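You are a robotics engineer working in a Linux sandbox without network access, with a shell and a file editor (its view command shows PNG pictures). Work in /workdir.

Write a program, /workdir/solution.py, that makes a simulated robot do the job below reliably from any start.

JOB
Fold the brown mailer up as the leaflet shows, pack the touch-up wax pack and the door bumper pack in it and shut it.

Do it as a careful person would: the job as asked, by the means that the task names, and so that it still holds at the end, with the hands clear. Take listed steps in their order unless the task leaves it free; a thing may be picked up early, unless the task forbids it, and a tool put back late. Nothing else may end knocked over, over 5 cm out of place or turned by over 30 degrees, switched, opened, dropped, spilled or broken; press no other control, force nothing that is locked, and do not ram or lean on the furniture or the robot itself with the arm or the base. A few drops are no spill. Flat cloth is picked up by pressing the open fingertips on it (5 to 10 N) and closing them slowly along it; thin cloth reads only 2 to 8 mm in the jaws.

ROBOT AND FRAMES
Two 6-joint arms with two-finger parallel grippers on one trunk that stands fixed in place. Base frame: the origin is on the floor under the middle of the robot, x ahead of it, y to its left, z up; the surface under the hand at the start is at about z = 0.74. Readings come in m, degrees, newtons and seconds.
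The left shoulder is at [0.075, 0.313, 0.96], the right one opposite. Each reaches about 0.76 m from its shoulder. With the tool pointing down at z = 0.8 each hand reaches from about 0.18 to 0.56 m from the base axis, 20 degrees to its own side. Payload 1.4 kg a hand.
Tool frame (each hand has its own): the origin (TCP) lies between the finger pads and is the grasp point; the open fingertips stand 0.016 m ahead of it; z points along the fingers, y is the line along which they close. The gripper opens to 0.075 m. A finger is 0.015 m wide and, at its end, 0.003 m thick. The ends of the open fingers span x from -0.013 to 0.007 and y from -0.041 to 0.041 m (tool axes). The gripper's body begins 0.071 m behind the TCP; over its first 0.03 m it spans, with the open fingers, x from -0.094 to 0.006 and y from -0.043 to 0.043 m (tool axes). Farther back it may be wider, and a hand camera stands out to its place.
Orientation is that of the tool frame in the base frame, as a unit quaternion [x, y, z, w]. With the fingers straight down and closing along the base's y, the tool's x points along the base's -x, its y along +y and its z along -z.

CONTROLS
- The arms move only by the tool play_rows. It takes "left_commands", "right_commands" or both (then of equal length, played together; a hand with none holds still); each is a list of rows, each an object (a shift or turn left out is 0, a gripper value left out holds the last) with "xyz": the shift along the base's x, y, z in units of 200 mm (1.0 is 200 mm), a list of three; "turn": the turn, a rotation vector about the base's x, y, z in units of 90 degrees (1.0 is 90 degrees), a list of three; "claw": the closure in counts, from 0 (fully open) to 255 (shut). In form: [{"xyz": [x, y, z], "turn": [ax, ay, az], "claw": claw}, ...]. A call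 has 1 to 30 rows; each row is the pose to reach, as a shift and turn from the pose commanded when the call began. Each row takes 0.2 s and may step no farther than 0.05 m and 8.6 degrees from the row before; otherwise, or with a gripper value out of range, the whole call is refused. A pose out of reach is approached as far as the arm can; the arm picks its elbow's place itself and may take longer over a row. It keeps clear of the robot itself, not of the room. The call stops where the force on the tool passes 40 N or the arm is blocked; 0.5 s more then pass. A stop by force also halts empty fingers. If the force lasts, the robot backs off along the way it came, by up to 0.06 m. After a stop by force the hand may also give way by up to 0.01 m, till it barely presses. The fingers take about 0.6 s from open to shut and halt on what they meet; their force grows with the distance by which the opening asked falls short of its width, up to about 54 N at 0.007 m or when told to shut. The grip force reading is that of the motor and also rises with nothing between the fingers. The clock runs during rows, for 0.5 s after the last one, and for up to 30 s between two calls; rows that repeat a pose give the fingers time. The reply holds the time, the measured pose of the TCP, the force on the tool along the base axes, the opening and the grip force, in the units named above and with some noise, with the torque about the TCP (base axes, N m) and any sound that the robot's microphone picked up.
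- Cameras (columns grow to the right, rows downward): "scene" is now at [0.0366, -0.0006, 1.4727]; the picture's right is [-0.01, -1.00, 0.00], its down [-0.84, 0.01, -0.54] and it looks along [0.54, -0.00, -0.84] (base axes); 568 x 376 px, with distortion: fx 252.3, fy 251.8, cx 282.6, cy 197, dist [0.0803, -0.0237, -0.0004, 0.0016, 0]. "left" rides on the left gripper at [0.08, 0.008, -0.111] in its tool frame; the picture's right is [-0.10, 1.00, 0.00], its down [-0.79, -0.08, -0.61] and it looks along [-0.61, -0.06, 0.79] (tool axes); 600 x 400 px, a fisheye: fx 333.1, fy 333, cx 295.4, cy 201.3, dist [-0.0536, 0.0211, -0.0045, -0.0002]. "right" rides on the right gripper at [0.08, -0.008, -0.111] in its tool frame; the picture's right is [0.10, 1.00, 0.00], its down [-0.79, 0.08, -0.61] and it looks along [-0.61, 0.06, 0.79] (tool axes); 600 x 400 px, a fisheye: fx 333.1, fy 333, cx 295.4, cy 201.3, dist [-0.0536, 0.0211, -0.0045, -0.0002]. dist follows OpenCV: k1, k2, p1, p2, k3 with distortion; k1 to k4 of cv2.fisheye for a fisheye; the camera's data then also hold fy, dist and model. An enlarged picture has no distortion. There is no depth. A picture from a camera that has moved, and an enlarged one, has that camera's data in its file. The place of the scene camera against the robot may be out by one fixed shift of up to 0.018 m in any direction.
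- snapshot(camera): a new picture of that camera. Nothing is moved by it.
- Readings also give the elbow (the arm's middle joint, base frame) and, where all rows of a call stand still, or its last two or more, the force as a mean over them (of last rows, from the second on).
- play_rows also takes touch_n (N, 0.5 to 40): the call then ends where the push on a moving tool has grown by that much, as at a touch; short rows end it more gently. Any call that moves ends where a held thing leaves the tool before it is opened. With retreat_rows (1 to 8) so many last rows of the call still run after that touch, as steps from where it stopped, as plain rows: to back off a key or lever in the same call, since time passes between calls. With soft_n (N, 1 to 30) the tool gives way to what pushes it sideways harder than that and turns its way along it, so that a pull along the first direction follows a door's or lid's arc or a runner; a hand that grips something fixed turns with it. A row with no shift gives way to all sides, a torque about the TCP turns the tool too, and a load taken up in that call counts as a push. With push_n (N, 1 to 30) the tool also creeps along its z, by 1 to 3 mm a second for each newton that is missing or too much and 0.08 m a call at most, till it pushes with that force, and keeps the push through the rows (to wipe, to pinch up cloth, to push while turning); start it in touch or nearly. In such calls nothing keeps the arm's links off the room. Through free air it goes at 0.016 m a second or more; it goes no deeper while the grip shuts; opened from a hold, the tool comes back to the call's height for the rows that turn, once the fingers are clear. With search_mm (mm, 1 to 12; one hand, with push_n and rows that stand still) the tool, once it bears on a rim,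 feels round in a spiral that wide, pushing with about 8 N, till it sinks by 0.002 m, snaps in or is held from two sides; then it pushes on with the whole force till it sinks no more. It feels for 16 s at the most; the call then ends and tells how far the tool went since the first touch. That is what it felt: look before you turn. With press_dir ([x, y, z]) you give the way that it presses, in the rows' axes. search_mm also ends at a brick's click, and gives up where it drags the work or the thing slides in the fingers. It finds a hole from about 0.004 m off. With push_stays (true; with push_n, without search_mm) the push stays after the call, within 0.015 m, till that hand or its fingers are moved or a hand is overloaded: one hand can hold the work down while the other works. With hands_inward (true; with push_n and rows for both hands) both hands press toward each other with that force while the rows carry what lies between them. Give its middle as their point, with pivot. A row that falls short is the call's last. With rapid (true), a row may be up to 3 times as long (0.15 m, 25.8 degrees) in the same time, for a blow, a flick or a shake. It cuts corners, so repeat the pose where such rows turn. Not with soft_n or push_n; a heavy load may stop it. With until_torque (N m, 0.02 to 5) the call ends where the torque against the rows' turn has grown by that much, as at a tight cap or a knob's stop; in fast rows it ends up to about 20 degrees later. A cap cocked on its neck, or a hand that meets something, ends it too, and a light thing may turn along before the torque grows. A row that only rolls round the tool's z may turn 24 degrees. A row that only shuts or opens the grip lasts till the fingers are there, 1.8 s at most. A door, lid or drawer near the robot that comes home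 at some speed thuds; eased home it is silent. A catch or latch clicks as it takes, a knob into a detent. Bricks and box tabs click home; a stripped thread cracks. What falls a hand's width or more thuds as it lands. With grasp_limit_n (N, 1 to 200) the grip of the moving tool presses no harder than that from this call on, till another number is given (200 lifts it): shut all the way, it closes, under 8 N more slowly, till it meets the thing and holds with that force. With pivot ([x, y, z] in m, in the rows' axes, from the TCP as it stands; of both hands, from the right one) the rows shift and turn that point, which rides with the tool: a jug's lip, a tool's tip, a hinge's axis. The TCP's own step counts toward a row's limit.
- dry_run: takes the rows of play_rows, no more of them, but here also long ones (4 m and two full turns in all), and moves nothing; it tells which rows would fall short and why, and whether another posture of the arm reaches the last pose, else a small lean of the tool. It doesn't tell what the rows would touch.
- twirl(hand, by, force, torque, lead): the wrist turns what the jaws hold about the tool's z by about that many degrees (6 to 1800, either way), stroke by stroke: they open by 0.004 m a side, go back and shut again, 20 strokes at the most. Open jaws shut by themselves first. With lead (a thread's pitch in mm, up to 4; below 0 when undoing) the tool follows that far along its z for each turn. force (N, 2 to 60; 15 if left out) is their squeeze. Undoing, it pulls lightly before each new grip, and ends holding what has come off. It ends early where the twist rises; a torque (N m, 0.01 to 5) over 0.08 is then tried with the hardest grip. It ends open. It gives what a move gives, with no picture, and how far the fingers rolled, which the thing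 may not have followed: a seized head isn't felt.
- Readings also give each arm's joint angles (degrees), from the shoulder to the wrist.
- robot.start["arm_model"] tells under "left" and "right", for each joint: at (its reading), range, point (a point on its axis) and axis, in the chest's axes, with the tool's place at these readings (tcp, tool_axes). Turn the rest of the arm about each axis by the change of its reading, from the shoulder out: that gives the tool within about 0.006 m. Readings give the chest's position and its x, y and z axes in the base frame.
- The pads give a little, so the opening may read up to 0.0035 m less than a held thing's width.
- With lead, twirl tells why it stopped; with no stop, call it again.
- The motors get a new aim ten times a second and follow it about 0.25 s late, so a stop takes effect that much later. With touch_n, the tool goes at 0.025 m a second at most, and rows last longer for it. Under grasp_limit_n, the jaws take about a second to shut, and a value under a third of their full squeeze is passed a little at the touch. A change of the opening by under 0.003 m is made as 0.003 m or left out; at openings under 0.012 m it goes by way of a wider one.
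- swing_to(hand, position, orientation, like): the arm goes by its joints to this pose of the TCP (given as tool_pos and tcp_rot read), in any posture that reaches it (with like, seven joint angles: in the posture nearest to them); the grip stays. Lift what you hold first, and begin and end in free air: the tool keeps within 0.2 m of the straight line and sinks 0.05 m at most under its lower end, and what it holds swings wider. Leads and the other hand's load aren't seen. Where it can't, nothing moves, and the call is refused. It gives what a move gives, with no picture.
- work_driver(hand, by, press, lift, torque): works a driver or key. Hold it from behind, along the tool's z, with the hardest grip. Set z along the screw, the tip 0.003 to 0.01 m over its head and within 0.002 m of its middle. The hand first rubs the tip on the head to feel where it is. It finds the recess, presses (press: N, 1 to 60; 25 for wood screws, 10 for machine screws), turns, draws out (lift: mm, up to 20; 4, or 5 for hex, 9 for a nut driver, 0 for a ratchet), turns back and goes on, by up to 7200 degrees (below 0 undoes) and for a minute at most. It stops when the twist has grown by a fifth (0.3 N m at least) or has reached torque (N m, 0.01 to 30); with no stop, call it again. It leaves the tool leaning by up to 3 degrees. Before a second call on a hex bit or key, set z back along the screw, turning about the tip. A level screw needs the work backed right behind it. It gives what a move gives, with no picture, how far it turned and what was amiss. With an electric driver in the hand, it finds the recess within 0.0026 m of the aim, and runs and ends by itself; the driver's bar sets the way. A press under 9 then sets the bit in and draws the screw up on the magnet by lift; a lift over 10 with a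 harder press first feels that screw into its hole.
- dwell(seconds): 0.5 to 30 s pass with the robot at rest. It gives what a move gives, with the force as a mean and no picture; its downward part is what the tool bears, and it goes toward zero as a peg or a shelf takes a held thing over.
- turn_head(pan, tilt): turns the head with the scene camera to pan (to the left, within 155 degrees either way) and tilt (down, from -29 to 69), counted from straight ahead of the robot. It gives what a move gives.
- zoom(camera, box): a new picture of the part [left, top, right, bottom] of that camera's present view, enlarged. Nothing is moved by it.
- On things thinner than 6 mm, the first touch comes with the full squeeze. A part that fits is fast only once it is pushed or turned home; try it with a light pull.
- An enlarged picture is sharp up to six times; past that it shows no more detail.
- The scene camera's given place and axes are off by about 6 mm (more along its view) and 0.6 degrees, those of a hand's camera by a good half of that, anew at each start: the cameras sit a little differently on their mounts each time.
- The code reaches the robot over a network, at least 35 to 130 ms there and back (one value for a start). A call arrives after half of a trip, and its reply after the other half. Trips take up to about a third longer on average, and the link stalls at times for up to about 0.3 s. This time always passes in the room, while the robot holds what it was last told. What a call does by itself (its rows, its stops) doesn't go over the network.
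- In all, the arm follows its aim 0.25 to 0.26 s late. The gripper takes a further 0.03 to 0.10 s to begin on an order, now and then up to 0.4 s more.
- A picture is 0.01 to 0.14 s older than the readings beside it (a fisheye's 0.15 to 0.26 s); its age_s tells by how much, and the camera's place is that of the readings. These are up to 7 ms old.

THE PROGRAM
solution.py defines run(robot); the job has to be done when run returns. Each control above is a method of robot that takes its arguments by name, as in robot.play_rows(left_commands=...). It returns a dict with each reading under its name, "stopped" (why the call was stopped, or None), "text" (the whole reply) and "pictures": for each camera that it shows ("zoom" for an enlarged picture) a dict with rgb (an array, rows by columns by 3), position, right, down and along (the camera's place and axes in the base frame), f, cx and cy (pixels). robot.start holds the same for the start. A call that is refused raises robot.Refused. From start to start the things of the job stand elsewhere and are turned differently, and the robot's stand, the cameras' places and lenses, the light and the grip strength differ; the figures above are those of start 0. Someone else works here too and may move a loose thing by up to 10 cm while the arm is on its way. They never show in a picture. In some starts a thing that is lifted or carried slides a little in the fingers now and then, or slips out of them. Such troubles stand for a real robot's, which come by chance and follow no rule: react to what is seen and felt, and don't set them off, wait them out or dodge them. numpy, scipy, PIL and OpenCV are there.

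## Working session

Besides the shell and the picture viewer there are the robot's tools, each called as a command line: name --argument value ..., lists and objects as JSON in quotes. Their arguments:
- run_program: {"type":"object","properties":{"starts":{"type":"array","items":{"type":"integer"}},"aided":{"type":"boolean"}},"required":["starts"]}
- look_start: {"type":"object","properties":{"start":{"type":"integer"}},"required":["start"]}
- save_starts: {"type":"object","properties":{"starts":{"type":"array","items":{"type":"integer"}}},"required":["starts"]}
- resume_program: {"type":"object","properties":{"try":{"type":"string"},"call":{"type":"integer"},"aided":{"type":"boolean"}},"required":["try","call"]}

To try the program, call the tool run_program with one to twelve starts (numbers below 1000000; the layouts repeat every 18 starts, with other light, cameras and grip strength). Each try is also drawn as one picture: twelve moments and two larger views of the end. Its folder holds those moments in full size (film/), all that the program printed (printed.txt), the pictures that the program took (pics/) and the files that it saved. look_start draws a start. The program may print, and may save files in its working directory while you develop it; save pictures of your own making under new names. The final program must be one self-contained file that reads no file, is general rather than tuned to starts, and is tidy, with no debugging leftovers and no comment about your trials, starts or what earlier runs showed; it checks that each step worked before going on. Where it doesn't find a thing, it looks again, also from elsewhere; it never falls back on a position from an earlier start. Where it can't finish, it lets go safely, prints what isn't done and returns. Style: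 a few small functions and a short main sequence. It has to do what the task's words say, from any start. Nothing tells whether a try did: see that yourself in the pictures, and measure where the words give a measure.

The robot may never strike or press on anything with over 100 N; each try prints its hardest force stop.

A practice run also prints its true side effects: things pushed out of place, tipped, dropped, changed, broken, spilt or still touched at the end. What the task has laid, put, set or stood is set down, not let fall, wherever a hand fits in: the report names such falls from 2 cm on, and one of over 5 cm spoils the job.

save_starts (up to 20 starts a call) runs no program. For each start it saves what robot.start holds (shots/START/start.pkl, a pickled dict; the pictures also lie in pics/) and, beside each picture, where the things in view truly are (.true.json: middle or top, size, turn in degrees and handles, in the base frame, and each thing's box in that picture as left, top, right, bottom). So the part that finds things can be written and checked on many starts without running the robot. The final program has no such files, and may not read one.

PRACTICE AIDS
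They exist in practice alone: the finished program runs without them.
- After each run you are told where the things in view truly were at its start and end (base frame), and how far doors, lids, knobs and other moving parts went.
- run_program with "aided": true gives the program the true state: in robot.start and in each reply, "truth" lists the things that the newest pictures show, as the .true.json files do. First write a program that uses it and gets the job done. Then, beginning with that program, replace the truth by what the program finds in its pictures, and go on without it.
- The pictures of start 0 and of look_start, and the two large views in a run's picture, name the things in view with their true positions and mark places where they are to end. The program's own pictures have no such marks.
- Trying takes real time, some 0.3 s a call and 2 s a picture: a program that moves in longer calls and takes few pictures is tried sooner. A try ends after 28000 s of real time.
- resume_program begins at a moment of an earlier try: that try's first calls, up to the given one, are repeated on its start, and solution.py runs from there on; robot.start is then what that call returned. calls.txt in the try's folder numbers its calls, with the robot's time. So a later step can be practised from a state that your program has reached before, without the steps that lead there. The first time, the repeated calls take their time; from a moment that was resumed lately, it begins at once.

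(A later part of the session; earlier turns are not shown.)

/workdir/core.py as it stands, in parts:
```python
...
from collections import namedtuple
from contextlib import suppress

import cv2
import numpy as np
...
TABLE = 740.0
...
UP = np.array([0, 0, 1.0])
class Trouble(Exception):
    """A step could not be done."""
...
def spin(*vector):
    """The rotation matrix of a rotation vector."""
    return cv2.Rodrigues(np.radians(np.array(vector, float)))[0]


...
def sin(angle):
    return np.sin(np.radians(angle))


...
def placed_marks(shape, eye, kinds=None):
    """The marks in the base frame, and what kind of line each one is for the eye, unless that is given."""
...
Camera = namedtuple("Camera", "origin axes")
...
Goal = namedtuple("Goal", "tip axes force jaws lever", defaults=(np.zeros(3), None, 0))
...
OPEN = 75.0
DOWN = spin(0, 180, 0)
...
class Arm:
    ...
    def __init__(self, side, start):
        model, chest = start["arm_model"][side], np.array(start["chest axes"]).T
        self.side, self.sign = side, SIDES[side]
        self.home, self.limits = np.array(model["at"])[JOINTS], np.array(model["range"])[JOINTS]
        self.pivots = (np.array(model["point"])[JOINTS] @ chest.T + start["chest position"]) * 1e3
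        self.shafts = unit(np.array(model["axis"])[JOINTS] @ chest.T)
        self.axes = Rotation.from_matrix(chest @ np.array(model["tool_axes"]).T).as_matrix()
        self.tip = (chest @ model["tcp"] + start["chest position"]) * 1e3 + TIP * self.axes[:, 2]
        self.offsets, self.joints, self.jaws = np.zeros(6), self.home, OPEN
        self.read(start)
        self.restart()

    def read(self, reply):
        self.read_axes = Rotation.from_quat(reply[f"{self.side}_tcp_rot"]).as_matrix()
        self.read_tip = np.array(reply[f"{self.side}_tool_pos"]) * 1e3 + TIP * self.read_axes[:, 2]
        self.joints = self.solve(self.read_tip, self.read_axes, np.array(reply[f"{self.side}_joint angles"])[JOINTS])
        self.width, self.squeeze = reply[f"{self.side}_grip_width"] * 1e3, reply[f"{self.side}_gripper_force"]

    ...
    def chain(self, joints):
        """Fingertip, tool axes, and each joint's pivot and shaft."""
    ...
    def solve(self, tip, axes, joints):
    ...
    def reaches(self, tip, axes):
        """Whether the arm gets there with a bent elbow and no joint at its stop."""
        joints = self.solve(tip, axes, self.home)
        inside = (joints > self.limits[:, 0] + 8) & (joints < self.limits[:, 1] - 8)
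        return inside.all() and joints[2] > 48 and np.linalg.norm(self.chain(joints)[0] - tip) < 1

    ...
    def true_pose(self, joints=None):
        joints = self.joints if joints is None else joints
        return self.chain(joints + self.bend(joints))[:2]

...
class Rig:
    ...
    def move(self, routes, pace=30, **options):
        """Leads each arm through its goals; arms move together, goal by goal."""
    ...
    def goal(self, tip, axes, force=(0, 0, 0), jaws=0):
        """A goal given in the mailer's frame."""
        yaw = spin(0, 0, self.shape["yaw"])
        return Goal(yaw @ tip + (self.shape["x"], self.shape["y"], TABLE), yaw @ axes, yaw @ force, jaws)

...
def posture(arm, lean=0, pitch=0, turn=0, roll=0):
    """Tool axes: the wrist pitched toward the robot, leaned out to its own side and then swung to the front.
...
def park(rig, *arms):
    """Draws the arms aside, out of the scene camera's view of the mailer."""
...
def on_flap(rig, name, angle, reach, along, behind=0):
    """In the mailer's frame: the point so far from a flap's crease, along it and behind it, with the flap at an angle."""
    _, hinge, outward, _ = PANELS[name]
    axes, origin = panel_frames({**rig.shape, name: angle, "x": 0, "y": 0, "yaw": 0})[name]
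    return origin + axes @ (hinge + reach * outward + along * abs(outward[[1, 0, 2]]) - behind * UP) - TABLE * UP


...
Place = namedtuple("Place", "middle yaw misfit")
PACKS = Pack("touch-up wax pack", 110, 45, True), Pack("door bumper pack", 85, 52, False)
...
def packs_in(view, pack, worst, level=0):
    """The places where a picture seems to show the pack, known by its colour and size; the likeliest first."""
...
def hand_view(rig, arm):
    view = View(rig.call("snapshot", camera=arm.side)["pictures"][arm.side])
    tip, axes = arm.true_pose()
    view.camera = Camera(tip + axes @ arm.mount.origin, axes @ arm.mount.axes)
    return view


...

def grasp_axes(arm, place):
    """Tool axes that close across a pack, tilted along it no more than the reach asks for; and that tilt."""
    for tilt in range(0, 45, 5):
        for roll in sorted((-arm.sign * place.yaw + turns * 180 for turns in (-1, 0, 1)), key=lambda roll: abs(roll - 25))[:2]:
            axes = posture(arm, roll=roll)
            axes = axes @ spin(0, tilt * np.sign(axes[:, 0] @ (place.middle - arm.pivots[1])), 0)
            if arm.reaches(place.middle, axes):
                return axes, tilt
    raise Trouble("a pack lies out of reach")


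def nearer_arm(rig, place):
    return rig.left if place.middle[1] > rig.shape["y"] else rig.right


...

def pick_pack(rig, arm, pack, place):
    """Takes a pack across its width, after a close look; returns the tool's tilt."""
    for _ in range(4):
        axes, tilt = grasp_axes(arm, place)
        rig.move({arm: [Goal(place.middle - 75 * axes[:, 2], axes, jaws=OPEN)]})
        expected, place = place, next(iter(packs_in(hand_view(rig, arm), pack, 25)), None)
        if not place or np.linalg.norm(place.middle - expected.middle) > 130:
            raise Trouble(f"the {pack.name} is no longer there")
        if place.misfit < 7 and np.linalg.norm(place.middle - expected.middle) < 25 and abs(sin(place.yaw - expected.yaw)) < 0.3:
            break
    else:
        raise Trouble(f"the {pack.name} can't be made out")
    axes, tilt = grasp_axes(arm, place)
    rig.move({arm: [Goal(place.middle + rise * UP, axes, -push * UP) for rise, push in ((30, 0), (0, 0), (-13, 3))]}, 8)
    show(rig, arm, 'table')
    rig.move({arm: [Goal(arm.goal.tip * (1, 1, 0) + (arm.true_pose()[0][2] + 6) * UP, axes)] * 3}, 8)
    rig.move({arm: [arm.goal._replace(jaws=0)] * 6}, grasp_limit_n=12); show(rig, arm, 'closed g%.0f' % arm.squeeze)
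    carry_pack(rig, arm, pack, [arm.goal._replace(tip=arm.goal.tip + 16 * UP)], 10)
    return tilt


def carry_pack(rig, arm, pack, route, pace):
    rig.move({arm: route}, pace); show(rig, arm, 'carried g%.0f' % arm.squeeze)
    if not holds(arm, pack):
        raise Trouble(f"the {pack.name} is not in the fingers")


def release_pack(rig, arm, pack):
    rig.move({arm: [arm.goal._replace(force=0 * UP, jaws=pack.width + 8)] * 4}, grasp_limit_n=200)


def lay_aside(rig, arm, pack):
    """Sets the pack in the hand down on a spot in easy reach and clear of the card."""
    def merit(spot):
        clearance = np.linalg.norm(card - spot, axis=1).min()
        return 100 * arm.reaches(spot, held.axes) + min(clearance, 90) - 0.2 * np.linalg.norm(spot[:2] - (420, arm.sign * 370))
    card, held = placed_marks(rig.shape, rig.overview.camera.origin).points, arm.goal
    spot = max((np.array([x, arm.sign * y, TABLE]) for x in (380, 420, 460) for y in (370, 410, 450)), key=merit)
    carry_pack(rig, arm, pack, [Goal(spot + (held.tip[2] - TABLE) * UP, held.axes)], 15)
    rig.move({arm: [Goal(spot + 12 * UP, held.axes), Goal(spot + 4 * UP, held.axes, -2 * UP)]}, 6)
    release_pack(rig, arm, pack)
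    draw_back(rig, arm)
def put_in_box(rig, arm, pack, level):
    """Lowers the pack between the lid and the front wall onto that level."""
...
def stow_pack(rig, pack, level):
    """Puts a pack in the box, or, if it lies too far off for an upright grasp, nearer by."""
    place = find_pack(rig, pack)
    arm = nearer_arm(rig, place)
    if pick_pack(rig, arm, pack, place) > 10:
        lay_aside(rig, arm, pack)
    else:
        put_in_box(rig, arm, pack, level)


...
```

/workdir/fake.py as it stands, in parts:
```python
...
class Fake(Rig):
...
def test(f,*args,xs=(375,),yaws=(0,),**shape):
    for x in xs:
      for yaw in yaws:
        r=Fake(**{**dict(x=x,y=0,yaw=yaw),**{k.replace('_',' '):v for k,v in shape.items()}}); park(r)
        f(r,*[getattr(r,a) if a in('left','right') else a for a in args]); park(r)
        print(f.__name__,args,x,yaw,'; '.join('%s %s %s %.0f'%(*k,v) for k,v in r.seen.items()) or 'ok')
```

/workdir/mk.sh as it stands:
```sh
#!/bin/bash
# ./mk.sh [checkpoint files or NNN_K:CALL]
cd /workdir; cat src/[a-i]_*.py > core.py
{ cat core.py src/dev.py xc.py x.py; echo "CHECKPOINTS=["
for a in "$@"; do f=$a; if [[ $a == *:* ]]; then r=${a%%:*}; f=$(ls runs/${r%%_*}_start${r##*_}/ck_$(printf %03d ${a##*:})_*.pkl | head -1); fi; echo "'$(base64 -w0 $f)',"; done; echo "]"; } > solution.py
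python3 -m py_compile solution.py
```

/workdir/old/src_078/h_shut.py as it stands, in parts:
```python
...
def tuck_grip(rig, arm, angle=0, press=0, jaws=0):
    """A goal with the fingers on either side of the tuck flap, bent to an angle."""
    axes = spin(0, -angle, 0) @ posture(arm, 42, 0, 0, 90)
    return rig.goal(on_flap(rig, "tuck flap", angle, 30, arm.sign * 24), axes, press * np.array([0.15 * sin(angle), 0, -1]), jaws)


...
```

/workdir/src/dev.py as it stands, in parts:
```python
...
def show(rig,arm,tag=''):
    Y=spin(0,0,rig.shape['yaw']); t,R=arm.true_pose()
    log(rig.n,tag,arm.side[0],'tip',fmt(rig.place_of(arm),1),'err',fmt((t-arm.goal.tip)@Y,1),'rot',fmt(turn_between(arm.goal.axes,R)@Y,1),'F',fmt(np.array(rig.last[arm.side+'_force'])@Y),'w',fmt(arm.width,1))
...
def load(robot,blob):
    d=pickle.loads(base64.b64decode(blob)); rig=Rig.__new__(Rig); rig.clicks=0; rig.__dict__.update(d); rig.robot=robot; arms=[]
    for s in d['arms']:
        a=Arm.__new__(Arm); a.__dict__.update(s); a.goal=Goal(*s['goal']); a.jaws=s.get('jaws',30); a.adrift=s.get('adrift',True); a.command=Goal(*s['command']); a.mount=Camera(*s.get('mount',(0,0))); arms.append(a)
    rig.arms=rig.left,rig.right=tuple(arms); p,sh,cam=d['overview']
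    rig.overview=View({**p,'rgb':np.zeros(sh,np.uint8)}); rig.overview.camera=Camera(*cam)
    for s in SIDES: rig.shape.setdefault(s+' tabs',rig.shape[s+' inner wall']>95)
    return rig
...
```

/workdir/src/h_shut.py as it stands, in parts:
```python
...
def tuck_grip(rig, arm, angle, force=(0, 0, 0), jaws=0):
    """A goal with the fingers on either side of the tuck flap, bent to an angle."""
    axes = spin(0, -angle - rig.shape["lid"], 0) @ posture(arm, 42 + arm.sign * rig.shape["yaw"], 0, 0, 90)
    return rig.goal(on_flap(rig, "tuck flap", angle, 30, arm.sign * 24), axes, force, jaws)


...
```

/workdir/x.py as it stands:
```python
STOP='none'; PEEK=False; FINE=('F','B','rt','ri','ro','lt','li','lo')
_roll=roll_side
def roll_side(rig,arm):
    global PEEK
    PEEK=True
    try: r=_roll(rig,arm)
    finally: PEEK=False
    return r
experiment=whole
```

```bash
cd /workdir; python3 - <<'E'
from fake import *
np.set_printoptions(precision=0,suppress=True,linewidth=200)
for side in 'right','left':
 for x,yaw in (370,15),(370,10),(384,0):
  for lean in 35,42,50,58,66:
    r=Fake(x=x,y=10,yaw=yaw,**{'back wall':88}); a=getattr(r,side); q=a.home; out=[]
    for ang in 0,20,40,60,70,80:
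        g=r.goal(on_flap(r,'tuck flap',ang,30,a.sign*24),spin(0,-ang,0)@posture(a,lean,0,0,90)); q=a.solve(g.tip,g.axes,q)
        if ang in(0,80): out.append(q.copy())
    print(side,x,yaw,lean,*out)
print(a.limits.T)
E
```

```text
right 370 15 35 [ 31.  42.  54.  73.  57. -71.] [ 43.  24. 153. -79.  82. -85.]
right 370 15 42 [ 28.  40.  60.  68.  49. -72.] [ 38.  24. 153. -80.  71. -86.]
right 370 15 50 [ 26.  38.  66.  63.  41. -74.] [ 33.  26. 152. -80.  57. -86.]
right 370 15 58 [ 23.  37.  71.  59.  33. -75.] [ 28.  28. 149. -79.  45. -87.]
right 370 15 66 [ 21.  37.  76.  54.  25. -76.] [ 24.  30. 146. -78.  33. -87.]
right 370 10 35 [ 31.  38.  61.  67.  58. -65.] [ 46.  24. 153. -79.  90. -84.]
right 370 10 42 [ 28.  35.  68.  62.  51. -66.] [ 41.  24. 154. -81.  79. -85.]
right 370 10 50 [ 25.  33.  74.  55.  42. -67.] [ 35.  25. 154. -82.  65. -85.]
right 370 10 58 [ 23.  32.  80.  48.  34. -67.] [ 30.  27. 152. -82.  52. -86.]
right 370 10 66 [ 21.  31.  86.  40.  26. -65.] [ 26.  29. 149. -82.  40. -86.]
right 384 0 35 [ 29.  34.  67.  59.  60. -56.] [ 50.  25. 150. -76. 104. -82.]
right 384 0 42 [ 27.  31.  75.  52.  53. -56.] [ 45.  25. 152. -80.  93. -83.]
right 384 0 50 [ 24.  28.  84.  43.  46. -55.] [ 40.  26. 153. -82.  80. -83.]
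right 384 0 58 [ 22.  26.  91.  32.  38. -53.] [ 34.  27. 153. -84.  66. -84.]
right 384 0 66 [ 20.  24.  99.  20.  31. -49.] [ 29.  29. 151. -85.  53. -84.]
left 370 15 35 [ 28.  20.  89.  45.  65. -41.] [ 57.  24. 151. -75. 126. -78.]
left 370 15 42 [ 26.  16.  97.  36.  59. -41.] [ 54.  23. 155. -80. 116. -80.]
left 370 15 50 [ 23.  13. 106.  25.  53. -39.] [ 49.  24. 159. -86. 104. -81.]
left 370 15 58 [ 20.  10. 114.  13.  46. -37.] [ 44.  25. 161. -90.  90. -81.]
left 370 15 66 [ 18.   9. 122.  -2.  40. -32.] [ 37.  27. 161. -94.  76. -82.]
left 370 10 35 [ 28.  23.  85.  49.  63. -47.] [ 55.  23. 153. -77. 119. -80.]
left 370 10 42 [ 25.  19.  93.  41.  57. -46.] [ 51.  23. 157. -82. 108. -81.]
left 370 10 50 [ 23.  16. 101.  30.  50. -45.] [ 46.  24. 159. -86.  95. -82.]
left 370 10 58 [ 20.  14. 109.  19.  43. -42.] [ 40.  25. 161. -90.  81. -82.]
left 370 10 66 [ 18.  13. 117.   5.  36. -38.] [ 34.  27. 160. -93.  67. -83.]
left 384 0 35 [ 27.  32.  71.  60.  59. -58.] [ 47.  23. 154. -79. 101. -83.]
left 384 0 42 [ 25.  29.  78.  53.  53. -58.] [ 42.  24. 156. -82.  90. -83.]
left 384 0 50 [ 22.  26.  85.  44.  45. -58.] [ 37.  25. 156. -84.  76. -84.]
left 384 0 58 [ 19.  25.  92.  35.  37. -57.] [ 31.  26. 156. -86.  63. -84.]
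left 384 0 66 [ 17.  24.  99.  24.  29. -53.] [ 26.  28. 154. -86.  49. -84.]
[[-148.  -88.    2.  -88.    2. -118.]
 [ 173.  118.  175.   88.  178.  118.]]
```

```bash
cd /workdir; sed -i 's/posture(arm, 42 + arm.sign \* rig.shape\["yaw"\], 0, 0, 90)/posture(arm, 42, 0, 0, 90)/' src/h_shut.py; ./mk.sh; python3 t_d.py "(355,365,375,385)" "(8,12,16,20)" tuck shut; grep -h -A1 "twisted r" runs/097_*/log.txt runs/100_*/log.txt runs/087_*/log.txt| cut -c1-220
```

```text
tuck yaws (8, 12, 16, 20) 355: . . rj4-7 rj4-15 | 365: lj4-1 rj4-2 rj4-10 rmi-22 | 375: lj4-3 rj4-5 rj4-15 rj4-99 | 385: lj4-6 rj4-9 rmi-47 rj4-99
shut yaws (8, 12, 16, 20) 355: . . . . | 365: lj4-1 . . . | 375: lj4-3 . . rj4-0 | 385: lj4-6 . . rj3-8
640 twisted r tip 30.9 -25.5 180.2 err 1.0 -1.5 1.1 rot 0.4 -0.5 -0.4 F 0 -0 8 w 2.4
645 SV 390 1 -4 d(-1 +0 -0.1) F=90. B=89 lfe=89. rfe=86/90 lbe=87 rbe=87 lo=90. lt=78/92 li=102/87 ro=90. rt=78/83 ri=102/97 L=1 lw=92. rw=90. T=45 ag 0.19
--
609 twisted r tip 30.6 -24.7 179.5 err 0.9 -0.7 0.5 rot -0.0 -0.2 -0.2 F 0 1 10 w 2.3
614 SV 392 10 -3 d(-1 +0 +0.5) F=91. B=89. lfe=89. rfe=88. lbe=88. rbe=84/90 lo=90. lt=78/81 li=102/98 ro=90. rt=78/82 ri=102/97 L=1. lw=92. rw=90. T=45 ag 0.17
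--
459 twisted r tip 30.7 -25.7 181.5 err 1.0 -1.7 2.5 rot 0.2 -0.4 -0.5 F -1 -0 8 w 2.2
464 SV 385 1 -0 d(-1 -1 +0.0) F=91. B=89. lfe=89. rfe=86/90 lbe=85/90 rbe=88. lo=90. lt=80/91 li=100/88 ro=90. rt=80/89 ri=100/90 lw=94. rw=88. T=46 ag 0.23
--
447 twisted r tip 12.0 -24.3 138.1 err -13.3 -0.3 -39.8 rot -2.6 7.8 1.2 F 0 -0 4 w 2.3
454 SV 446 -5 1 d(-3 +2 +0.5) F=91. B=89. lfe=89. rfe=86/90 lbe=85 rbe=86/90 lo=90. lt=80/91 li=100/88 ro=90. rt=80/94 ri=100/86 L=2/34 lw=92. rw=91. T=88 ag -0.02 0.08
--
520 twisted r tip 31.1 -24.4 182.5 err 2.6 -0.4 3.6 rot -0.5 1.9 -1.1 F -1 -1 7 w 2.5
525 SV 388 0 1 d(-1 -1 +0.1) F=91. B=90. lfe=90. rfe=87. lbe=85/90 rbe=85/90 lo=90. lt=80/90 li=100/89 ro=90. rt=80/94 ri=100/85 lw=91. rw=93. T=46 ag 0.24
--
418 twisted r tip 29.2 -24.6 180.5 err -0.2 -0.6 1.5 rot 0.1 -0.5 -0.2 F 0 -1 9 w 2.2
423 SV 390 2 -1 d(-0 -1 +0.0) F=90. B=89. lfe=89. rfe=86/90 lbe=86/90 rbe=86/90 lo=90. lt=78. li=102. ro=90. rt=78. ri=102/98 lw=92. rw=89. T=46 ag 0.17
```

```bash
cd /workdir; python3 - <<'E'
from fake import *
X=dict(front_wall=88,back_wall=88)
test(fold_tuck,xs=(365,375),yaws=(12,16,20),**X)
E
grep -n "def fold_tuck" -A14 core.py | cut -c1-90; grep -n "def hold_tuck" -A5 core.py | cut -c1-80
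```

```text
fold_tuck () 365 12 fold_tuck:1337/hold_tuck:1313/enter:924 r j4 -2
fold_tuck () 365 16 fold_tuck:1337/hold_tuck:1313/enter:924 r j4 -10; fold_tuck:1337/hold_tuck:1313/enter:925 r j4 -6
fold_tuck () 365 20 fold_tuck:1337/hold_tuck:1313/enter:924 r j4 -21; fold_tuck:1337/hold_tuck:1313/enter:924 r miss -22; fold_tuck:1337/hold_tuck:1313/enter:925 r j4 -15
fold_tuck () 375 12 fold_tuck:1337/hold_tuck:1313/enter:924 r j4 -5; fold_tuck:1337/hold_tuck:1313/enter:925 r j4 -2
fold_tuck () 375 16 fold_tuck:1337/hold_tuck:1313/enter:924 r j4 -15; fold_tuck:1337/hold_tuck:1313/enter:925 r j4 -10
fold_tuck () 375 20 fold_tuck:1337/hold_tuck:1313/enter:924 r j4 -389; fold_tuck:1337/hold_tuck:1313/enter:924 r miss -78; fold_tuck:1337/hold_tuck:1313/enter:925 r j4 -383; fold_tuck:1337/hold_tuck:1313/enter:925 r miss -46; fold_tuck:1337/hold_tuck:1314 r j4 -356; fold_tuck:1337/hold_tuck:1315 r j4 -356; fold_tuck:1339 r j4 -356; fold_tuck:1341 r j4 -268; fold_tuck:1342/let_go:825 r j4 -287; park:625 r j4 -350
1332:def fold_tuck(rig):
1333-    """Twists the tuck flap forward on the upright lid, while the other hand backs th
1334-    def twisted(angle, force):
1335-        return tuck_grip(rig, rig.right, angle, (force * sin(angle), 0, -force))
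1336-    braced = back_box(rig)
1337-    hold_tuck(rig, rig.right, 2)
1338-    rig.shape["lid"] = 0
1339-    rig.move(braced([twisted(angle, 2.5) for angle in np.linspace(rig.shape["tuck fla
1340-    rig.call("dwell", seconds=8); peek(rig, 'twisted', (30, 0, 120), 200)
1341-    rig.move(braced([twisted(62, 1.2), twisted(48, 0)]), 8)
1342-    let_go(rig, rig.right)
1343-    draw_back(rig, rig.left)
1344-
1345-
1346-def corner_goal(rig, point, toward, pitch, jaws, lid, along, across):
1311:def hold_tuck(rig, arm, press):
1312-    angle = rig.shape["tuck flap"]
1313-    enter(rig, arm, tuck_grip(rig, arm, angle, jaws=45))
1314-    rig.move({arm: [tuck_grip(rig, arm, angle)] * 6}, grasp_limit_n=30)
1315-    rig.move({arm: [tuck_grip(rig, arm, angle, -press * UP)]}, 8); show(rig
1316-
```

```bash
cd /workdir; sed -i 's/@ posture(arm, 42, 0, 0, 90)$/@ posture(arm, 50, 0, 0, 90)/; s/enter(rig, arm, tuck_grip(rig, arm, angle, jaws=45))/enter(rig, arm, tuck_grip(rig, arm, angle, jaws=45), 70)/' src/h_shut.py; grep -n "posture(arm, 50" src/h_shut.py; ./mk.sh; python3 t_d.py "(358,370,380)" "(8,12,16,20)" tuck;  python3 t_d.py "(372,384,396)" "(-6,0,6)" wingl wingr;  python3 t_d.py "(350,358,366)" "(8,12,16)" shut tuck
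```

```text
21:    axes = spin(0, -angle - rig.shape["lid"], 0) @ posture(arm, 50, 0, 0, 90)
tuck yaws (8, 12, 16, 20) 358: rj4-0 . rj4-2 rj4-10 | 370: lj4-2 . rj4-5 rj4-15 | 380: lj4-4 . rj4-8 rmi-31
wingl yaws (-6, 0, 6) 372: . . . | 384: . . . | 396: . . .
wingr yaws (-6, 0, 6) 372: . . . | 384: . . . | 396: . . .
shut yaws (8, 12, 16) 350: . . . | 358: . . . | 366: lj4-1 . .
tuck yaws (8, 12, 16) 350: rj4-1 . . | 358: rj4-0 . rj4-2 | 366: lj4-1 . rj4-4
```

```bash
cd /workdir; grep -h -A1 "== .*carry_box" runs/097_*/log.txt runs/100_*/log.txt runs/087_*/log.txt| grep SV | cut -c1-40
```

```text
179 SV 409 1 -3 d(+0 +1 +0.2) F=81. B=76
433 SV 409 0 -3 d(-0 -0 +0.1) F=89. B=88
652 SV 379 6 14 d(-1 -0 +0.7) F=90. B=88
181 SV 405 -1 -3 d(+1 +0 +0.2) F=81. B=7
396 SV 405 2 -3 d(+1 +0 +0.3) F=90. B=88
503 SV 404 2 -2 d(+1 +1 -0.0) F=90. B=89
621 SV 375 7 14 d(-0 +0 +0.5) F=91. B=88
179 SV 407 -1 -3 d(-0 +1 -0.0) F=83. B=7
349 SV 403 2 -2 d(-1 +0 +0.5) F=90. B=90
418 SV 401 4 -2 d(-1 +1 -0.2) F=90. B=89
246 SV 417 2 -3 d(-1 -1 -0.5) F=81. B=73
401 SV 413 1 -3 d(-0 -0 -0.6) F=89. B=83
182 SV 409 -0 -3 d(-1 +0 +0.2) F=82. B=7
370 SV 408 1 -2 d(-0 -0 +0.1) F=83. B=71
559 SV 412 2 -3 d(-1 -0 +0.4) F=89. B=89
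661 SV 431 2 -5 d(-1 +1 -0.0) F=87/56 B=
670 SV 421 1 -7 d(-1 +0 +0.3) F=87/56 B=
708 SV 360 -3 1 d(-2 -0 -0.3) F=86/61 B=
717 SV 360 -3 1 d(-2 -0 -0.3) F=85/61 B=
726 SV 360 -3 1 d(-1 -0 -0.3) F=85/61 B=
733 SV 360 -3 0 d(-1 +0 +0.7) F=85/61 B=
742 SV 360 -3 1 d(-1 -0 +0.7) F=85/61 B=
749 SV 359 -3 0 d(-1 +0 +0.6) F=84/61 B=
756 SV 359 -3 0 d(-1 +0 +0.6) F=85/61 B=
765 SV 359 -3 0 d(-2 -0 +0.7) F=85/61 B=
255 SV 410 -2 -3 d(+0 -0 -0.8) F=82. B=6
159 SV 408 -2 -3 d(+1 -0 +0.0) F=81. B=7
379 SV 387 -0 0 d(+0 -0 +0.2) F=90. B=89
471 SV 378 6 14 d(-0 -2 +0.3) F=90. B=89
190 SV 409 -2 -3 d(-0 +1 +0.4) F=82. B=7
457 SV 402 1 -2 d(+0 -0 -0.0) F=83. B=73
190 SV 407 1 -3 d(-2 +2 +0.4) F=80. B=73
367 SV 387 0 0 d(-2 +1 +0.6) F=90. B=89 
463 SV 477 73 -6 d(-5 +2 +0.2) F=92. B=8
472 SV 477 73 -6 d(-53 -74 +7.2) F=92. B
179 SV 409 -1 -3 d(+1 +0 +0.1) F=81. B=7
387 SV 386 -2 0 d(-1 -1 +0.2) F=90. B=89
532 SV 378 5 15 d(-1 -1 -0.1) F=90. B=89
165 SV 408 -1 -3 d(+1 -1 +0.6) F=81. B=7
337 SV 389 -1 -0 d(+1 -1 +0.5) F=89. B=9
430 SV 378 8 14 d(-1 -1 +0.1) F=90. B=89
178 SV 407 -1 -3 d(+0 +1 +0.1) F=81. B=7
240 SV 408 -3 -3 d(-0 -0 -0.1) F=80. B=7
178 SV 410 0 -3 d(+0 +0 +0.2) F=83. B=75
396 SV 411 2 -2 d(-0 +0 +0.9) F=83. B=77
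```

```bash
cd /workdir; sed -i 's/^FOR_SHUTTING.*/FOR_SHUTTING = Stand(363, 10, 13, (12, 20, 4.5))/' src/i_main.py; grep -A12 "stow_pack_d" runs/100_start8/log.txt | cut -c1-170 | head -24; python3 - <<'E'
from fake import *
np.set_printoptions(precision=0,suppress=True,linewidth=200)
r=Fake(x=384,y=0,yaw=0); a=r.right
for p in (568,-398,749),(600,-398,749),(630,-398,749):
 for cant in 0,6,12,18:
  ax=spin(0,0,-14)@spin(0,-cant,0)@posture(a,roll=90)
  q=a.solve(np.array(p,float),ax,a.home); print(p,cant,q,np.linalg.norm(a.chain(q)[0]-p).round())
E
```

```text
== 416_stow_pack_d
  pack_in door bumper pack 
  pack_in door bumper pack 562.2 -396.4 749.0 76 3.2
  pack_in door bumper pack 561.9 -395.6 749.0 76 2.4
  pack_in door bumper pack 563.7 -395.4 749.0 76 2.5
TROUBLE a pack lies out of reach
422 play_rows None ['right hand out of reach, approached as far as the arm can: row 8 (row 8: joint 4 at its end (1 is at the shoulder); short by 0.021 m and 6.0 degrees)
423 play_rows None ['right hand out of reach, approached as far as the arm can: row 5 (row 5: joint 4 at its end (1 is at the shoulder); short by 0.005 m and 2.0 degrees)
424 play_rows None ['right hand out of reach, approached as far as the arm can: row 5 (row 5: joint 4 at its end (1 is at the shoulder); short by 0.006 m and 1.0 degrees)
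426 SV 385 -2 0 d(-0 -1 +0.0) F=90. B=90. lfe=90. rfe=87. lbe=85/90 rbe=85/90 lo=90. lt=80/90 li=100/89 ro=90. rt=80/94 ri=100/85 rw=8. ag 0.25
  pack_in door bumper pack 
== 427_stow_pack_d
  pack_in door bumper pack 
  pack_in door bumper pack 561.8 -395.9 749.0 76 3.2
  pack_in door bumper pack 561.5 -395.7 749.0 76 2.2
  pack_in door bumper pack 563.7 -395.6 749.0 76 2.4
TROUBLE a pack lies out of reach
433 play_rows None ['right hand out of reach, approached as far as the arm can: row 8 (row 8: joint 4 at its end (1 is at the shoulder); short by 0.021 m and 6.0 degrees)
434 play_rows None ['right hand out of reach, approached as far as the arm can: row 5 (row 5: joint 4 at its end (1 is at the shoulder); short by 0.008 m and 1.0 degrees)
435 play_rows None ['right hand out of reach, approached as far as the arm can: row 5 (row 5: joint 4 at its end (1 is at the shoulder); short by 0.006 m and 2.0 degrees)
437 SV 386 -2 0 d(-0 -1 +0.0) F=90. B=90. lfe=90. rfe=87. lbe=85/90 rbe=85/90 lo=90. lt=80/90 li=100/89 ro=90. rt=80/94 ri=100/85 rw=8. ag 0.25
  pack_in door bumper pack 
== 438_stow_pack_d
  pack_in door bumper pack 
(568, -398, 749) 0 [ -6.  72.  39.  68.  90. -82.] 0.0
(568, -398, 749) 6 [ -6.  63.  59.  53.  91. -82.] 0.0
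(568, -398, 749) 12 [ -5.  56.  72.  39.  92. -82.] 0.0
(568, -398, 749) 18 [ -5.  52.  83.  27.  93. -82.] 0.0
(600, -398, 749) 0 [ -6.  76.  32. 430.  90. -82.] 15.0
(600, -398, 749) 6 [ -5.  76.  33.  65.  91. -82.] 0.0
(600, -398, 749) 12 [ -5.  65.  56.  48.  92. -81.] 0.0
(600, -398, 749) 18 [ -5.  59.  70.  34.  93. -81.] 0.0
(630, -398, 749) 0 [ -5. 113.  28. 495.  90. -82.] 366.0
(630, -398, 749) 6 [ -5.  45.  95. 374.  91. -81.] 63.0
(630, -398, 749) 12 [ -5.  79.  28.  61.  92. -81.] 0.0
(630, -398, 749) 18 [ -5.  67.  53.  42.  93. -81.] 0.0
```

```bash
cd /workdir; python3 - <<'E'
s=open('src/g_pack.py').read()
a=s.index('def grasp_axes'); b=s.index('def nearer_arm')
s=s[:a]+'''def grasp_axes(arm, place):
    """Tool axes that close across a pack, tilted along and across it no more than the reach asks for; and the tilt along it."""
    rolls = sorted((-arm.sign * place.yaw + turns * 180 for turns in (-1, 0, 1)), key=lambda roll: abs(roll - 25))[:2]
    for tilt, cant, roll in sorted(product(range(0, 45, 5), (0, 6, 12), rolls), key=lambda way: way[0] + 2.2 * way[1]):
        along, across, _ = np.sign((place.middle - arm.pivots[1]) @ posture(arm, roll=roll))
        axes = posture(arm, roll=roll) @ spin(0, along * tilt, 0) @ spin(-across * cant, 0, 0)
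        if arm.reaches(place.middle, axes):
            return axes, along * tilt
    raise Trouble("a pack lies out of reach")


'''+s[b:]
a=s.index('def pick_pack'); b=s.index('def carry_pack')
s=s[:a]+'''def look_closely(rig, arm, pack, place):
    """Brings the open hand over a pack till its camera shows the pack where it is expected; returns that place."""
    for _ in range(4):
        axes, _ = grasp_axes(arm, place)
        rig.move({arm: [Goal(place.middle - 75 * axes[:, 2], axes, jaws=OPEN)]})
        expected, place = place, next(iter(packs_in(hand_view(rig, arm), pack, 25)), None)
        if not place or np.linalg.norm(place.middle - expected.middle) > 130:
            raise Trouble(f"the {pack.name} is no longer there")
        if place.misfit < 7 and np.linalg.norm(place.middle - expected.middle) < 25 and abs(sin(place.yaw - expected.yaw)) < 0.3:
            return place
    raise Trouble(f"the {pack.name} can't be made out")


def pick_pack(rig, arm, pack, place):
    """Lowers the fingers on either side of a pack till they touch the table, and takes it from a little above."""
    place = look_closely(rig, arm, pack, place)
    axes, arm.tilt = grasp_axes(arm, place)
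    cant = abs(axes[2, 1])
    middle = place.middle + cant * OPEN / 2 * UP
    rig.move({arm: [Goal(middle + 30 * UP, axes), Goal(middle, axes)]}, 8); show(rig, arm, 'beside')
    if arm.true_pose()[0][2] > middle[2] + 6:
        raise Trouble(f"a finger came down on the {pack.name}")
    rig.move({arm: [Goal(middle - 13 * UP, axes, -3 * UP)]}, 6)
    show(rig, arm, 'table')
    rig.move({arm: [Goal(middle * (1, 1, 0) + (arm.true_pose()[0][2] + 6 - 22 * cant) * UP, axes)] * 3}, 8)
    rig.move({arm: [arm.goal._replace(jaws=0)] * 6}, grasp_limit_n=12); show(rig, arm, 'closed g%.0f' % arm.squeeze)
    carry_pack(rig, arm, pack, [arm.goal._replace(tip=arm.goal.tip + 16 * UP)], 10)


'''+s[b:]
a=s.index('    def merit(spot)'); b=s.index('    release_pack(rig, arm, pack)\n    draw_back')
s=s[:a]+'''    def merit(spot):
        clearance = np.linalg.norm(card - spot, axis=1).min()
        return 100 * arm.reaches(spot, axes) + min(clearance, 90) - 0.2 * np.linalg.norm(spot[:2] - (400, arm.sign * 370))
    card, axes = placed_marks(rig.shape, rig.overview.camera.origin).points, DOWN @ spin(0, arm.tilt, 0)
    spot = max((np.array([x, arm.sign * y, TABLE]) for x in (380, 420, 460) for y in (370, 410, 450)), key=merit)
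    carry_pack(rig, arm, pack, [Goal(spot + max(arm.goal.tip[2] - TABLE, 35) * UP, axes)], 15)
    rig.move({arm: [Goal(spot + 12 * UP, axes), Goal(spot + 4 * UP, axes, -2 * UP)]}, 6)
'''+s[b:]
s=s.replace('''    if pick_pack(rig, arm, pack, place) > 10:''','''    pick_pack(rig, arm, pack, place)
    if abs(arm.tilt) > 10:''')
open('src/g_pack.py','w').write(s)
s=open('src/a_model.py').read()
s=s.replace("from contextlib import suppress\n","from contextlib import suppress\nfrom itertools import product\n")
open('src/a_model.py','w').write(s)
s=open('src/c_arm.py').read()
s=s.replace("self.offsets, self.joints, self.jaws = np.zeros(6), self.home, OPEN","self.offsets, self.joints, self.jaws, self.tilt = np.zeros(6), self.home, OPEN, 0")
open('src/c_arm.py','w').write(s)
s=open('src/dev.py').read()
s=s.replace("a.adrift=s.get('adrift',True);","a.adrift=s.get('adrift',True); a.tilt=s.get('tilt',0);")
open('src/dev.py','w').write(s)
E
./mk.sh; python3 - <<'E'
from fake import *
import core,time
r=Fake(x=384,y=0,yaw=0)
for c,yaw in ((568,-398,749),76),((600,-398,749),76),((571,252,749),114),((620,252,749),114),((620,252,749),30),((554,341,749),12),((640,341,749),12),((640,341,749),50),((446,-473,749),0),((446,-573,749),30),((546,-473,749),70):
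    a=r.left if c[1]>0 else r.right; t=time.time()
    try:
        ax,tilt=grasp_axes(a,Place(np.array(c,float),yaw,0)); out='tilt %d cant %.0f'%(tilt,np.degrees(np.arcsin(ax[2,1])))
        park(r); r.seen={}; a.tilt=tilt; core.holds=lambda *a:True
        r.move({a:[Goal(np.array(c)-75*ax[:,2],ax),Goal(np.array(c)+30*UP,ax),Goal(np.array(c,float),ax),Goal(np.array(c)+16*UP,ax)]})
        (lay_aside(r,a,PACKS[0]) if abs(tilt)>10 else put_in_box(r,a,PACKS[0],3)); park(r)
        out+=' '+'; '.join('%s %s %s %.0f'%(*k,v) for k,v in r.seen.items())
    except Trouble: out='XX'
    print(c,yaw,out,'%.1fs'%(time.time()-t))
E
```

```text
(568, -398, 749) 76 tilt 0 cant -6  0.2s
(600, -398, 749) 76 tilt 0 cant -12  0.3sTraceback (most recent call last):
  File "<stdin>", line 10, in <module>
  File "/workdir/core.py", line 1253, in lay_aside
    card, axes = placed_marks(rig.shape, rig.overview.camera.origin).points, DOWN @ spin(0, arm.tilt, 0)
                                         ^^^^^^^^^^^^
AttributeError: 'Fake' object has no attribute 'overview'
```

```bash
cd /workdir; cat > t_g.py <<'E'
from fake import *
import core,time,types
r=Fake(x=384,y=0,yaw=0); r.overview=types.SimpleNamespace(camera=Camera(np.array([36,0,1472.]),0))
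for c,yaw in ((571,252,749),114),((620,252,749),114),((620,252,749),30),((554,341,749),12),((640,341,749),12),((640,341,749),50),((446,-473,749),0),((446,-573,749),30),((546,-473,749),70),((620,-200,749),0),((620,-200,749),150),((620,-420,749),150):
    a=r.left if c[1]>0 else r.right; t=time.time()
    try:
        ax,tilt=grasp_axes(a,Place(np.array(c,float),yaw,0)); out='tilt %d cant %.0f'%(tilt,np.degrees(np.arcsin(ax[2,1])))
        park(r); r.seen={}; a.tilt=tilt; core.holds=lambda *a:True
        r.move({a:[Goal(np.array(c)-75*ax[:,2],ax),Goal(np.array(c)+30*UP,ax),Goal(np.array(c,float),ax),Goal(np.array(c)+16*UP,ax)]})
        (lay_aside(r,a,PACKS[0]) if abs(tilt)>10 else put_in_box(r,a,PACKS[0],3)); park(r)
        out+=' '+'; '.join('%s %s %s %.0f'%(*k,v) for k,v in r.seen.items())
    except Trouble: out='XX'
    print(c,yaw,out,'%.1fs'%(time.time()-t))
E
python3 t_g.py
```

```text
(571, 252, 749) 114 tilt -15 cant 0  0.1s
(620, 252, 749) 114 tilt 20 cant -0 lay_aside:1255/carry_pack:1239 l j3 -6; lay_aside:1255/carry_pack:1239 l j4 -1 0.2s
(620, 252, 749) 30 tilt -25 cant -0  0.2s
(554, 341, 749) 12 tilt -10 cant -0  0.2s
(640, 341, 749) 12 tilt -30 cant -0  0.2s
(640, 341, 749) 50 tilt -35 cant -0  0.3s
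(446, -473, 749) 0 tilt 0 cant 0  0.1s
(446, -573, 749) 30 tilt 0 cant -0  0.1s
(546, -473, 749) 70 tilt 0 cant -6  0.2s
(620, -200, 749) 0 tilt -25 cant 0  0.2s
(620, -200, 749) 150 tilt -30 cant 0  0.2s
(620, -420, 749) 150 tilt -25 cant 0  0.2s
```

```bash
cd /workdir; ./mk.sh
```

```text
(no output)
```

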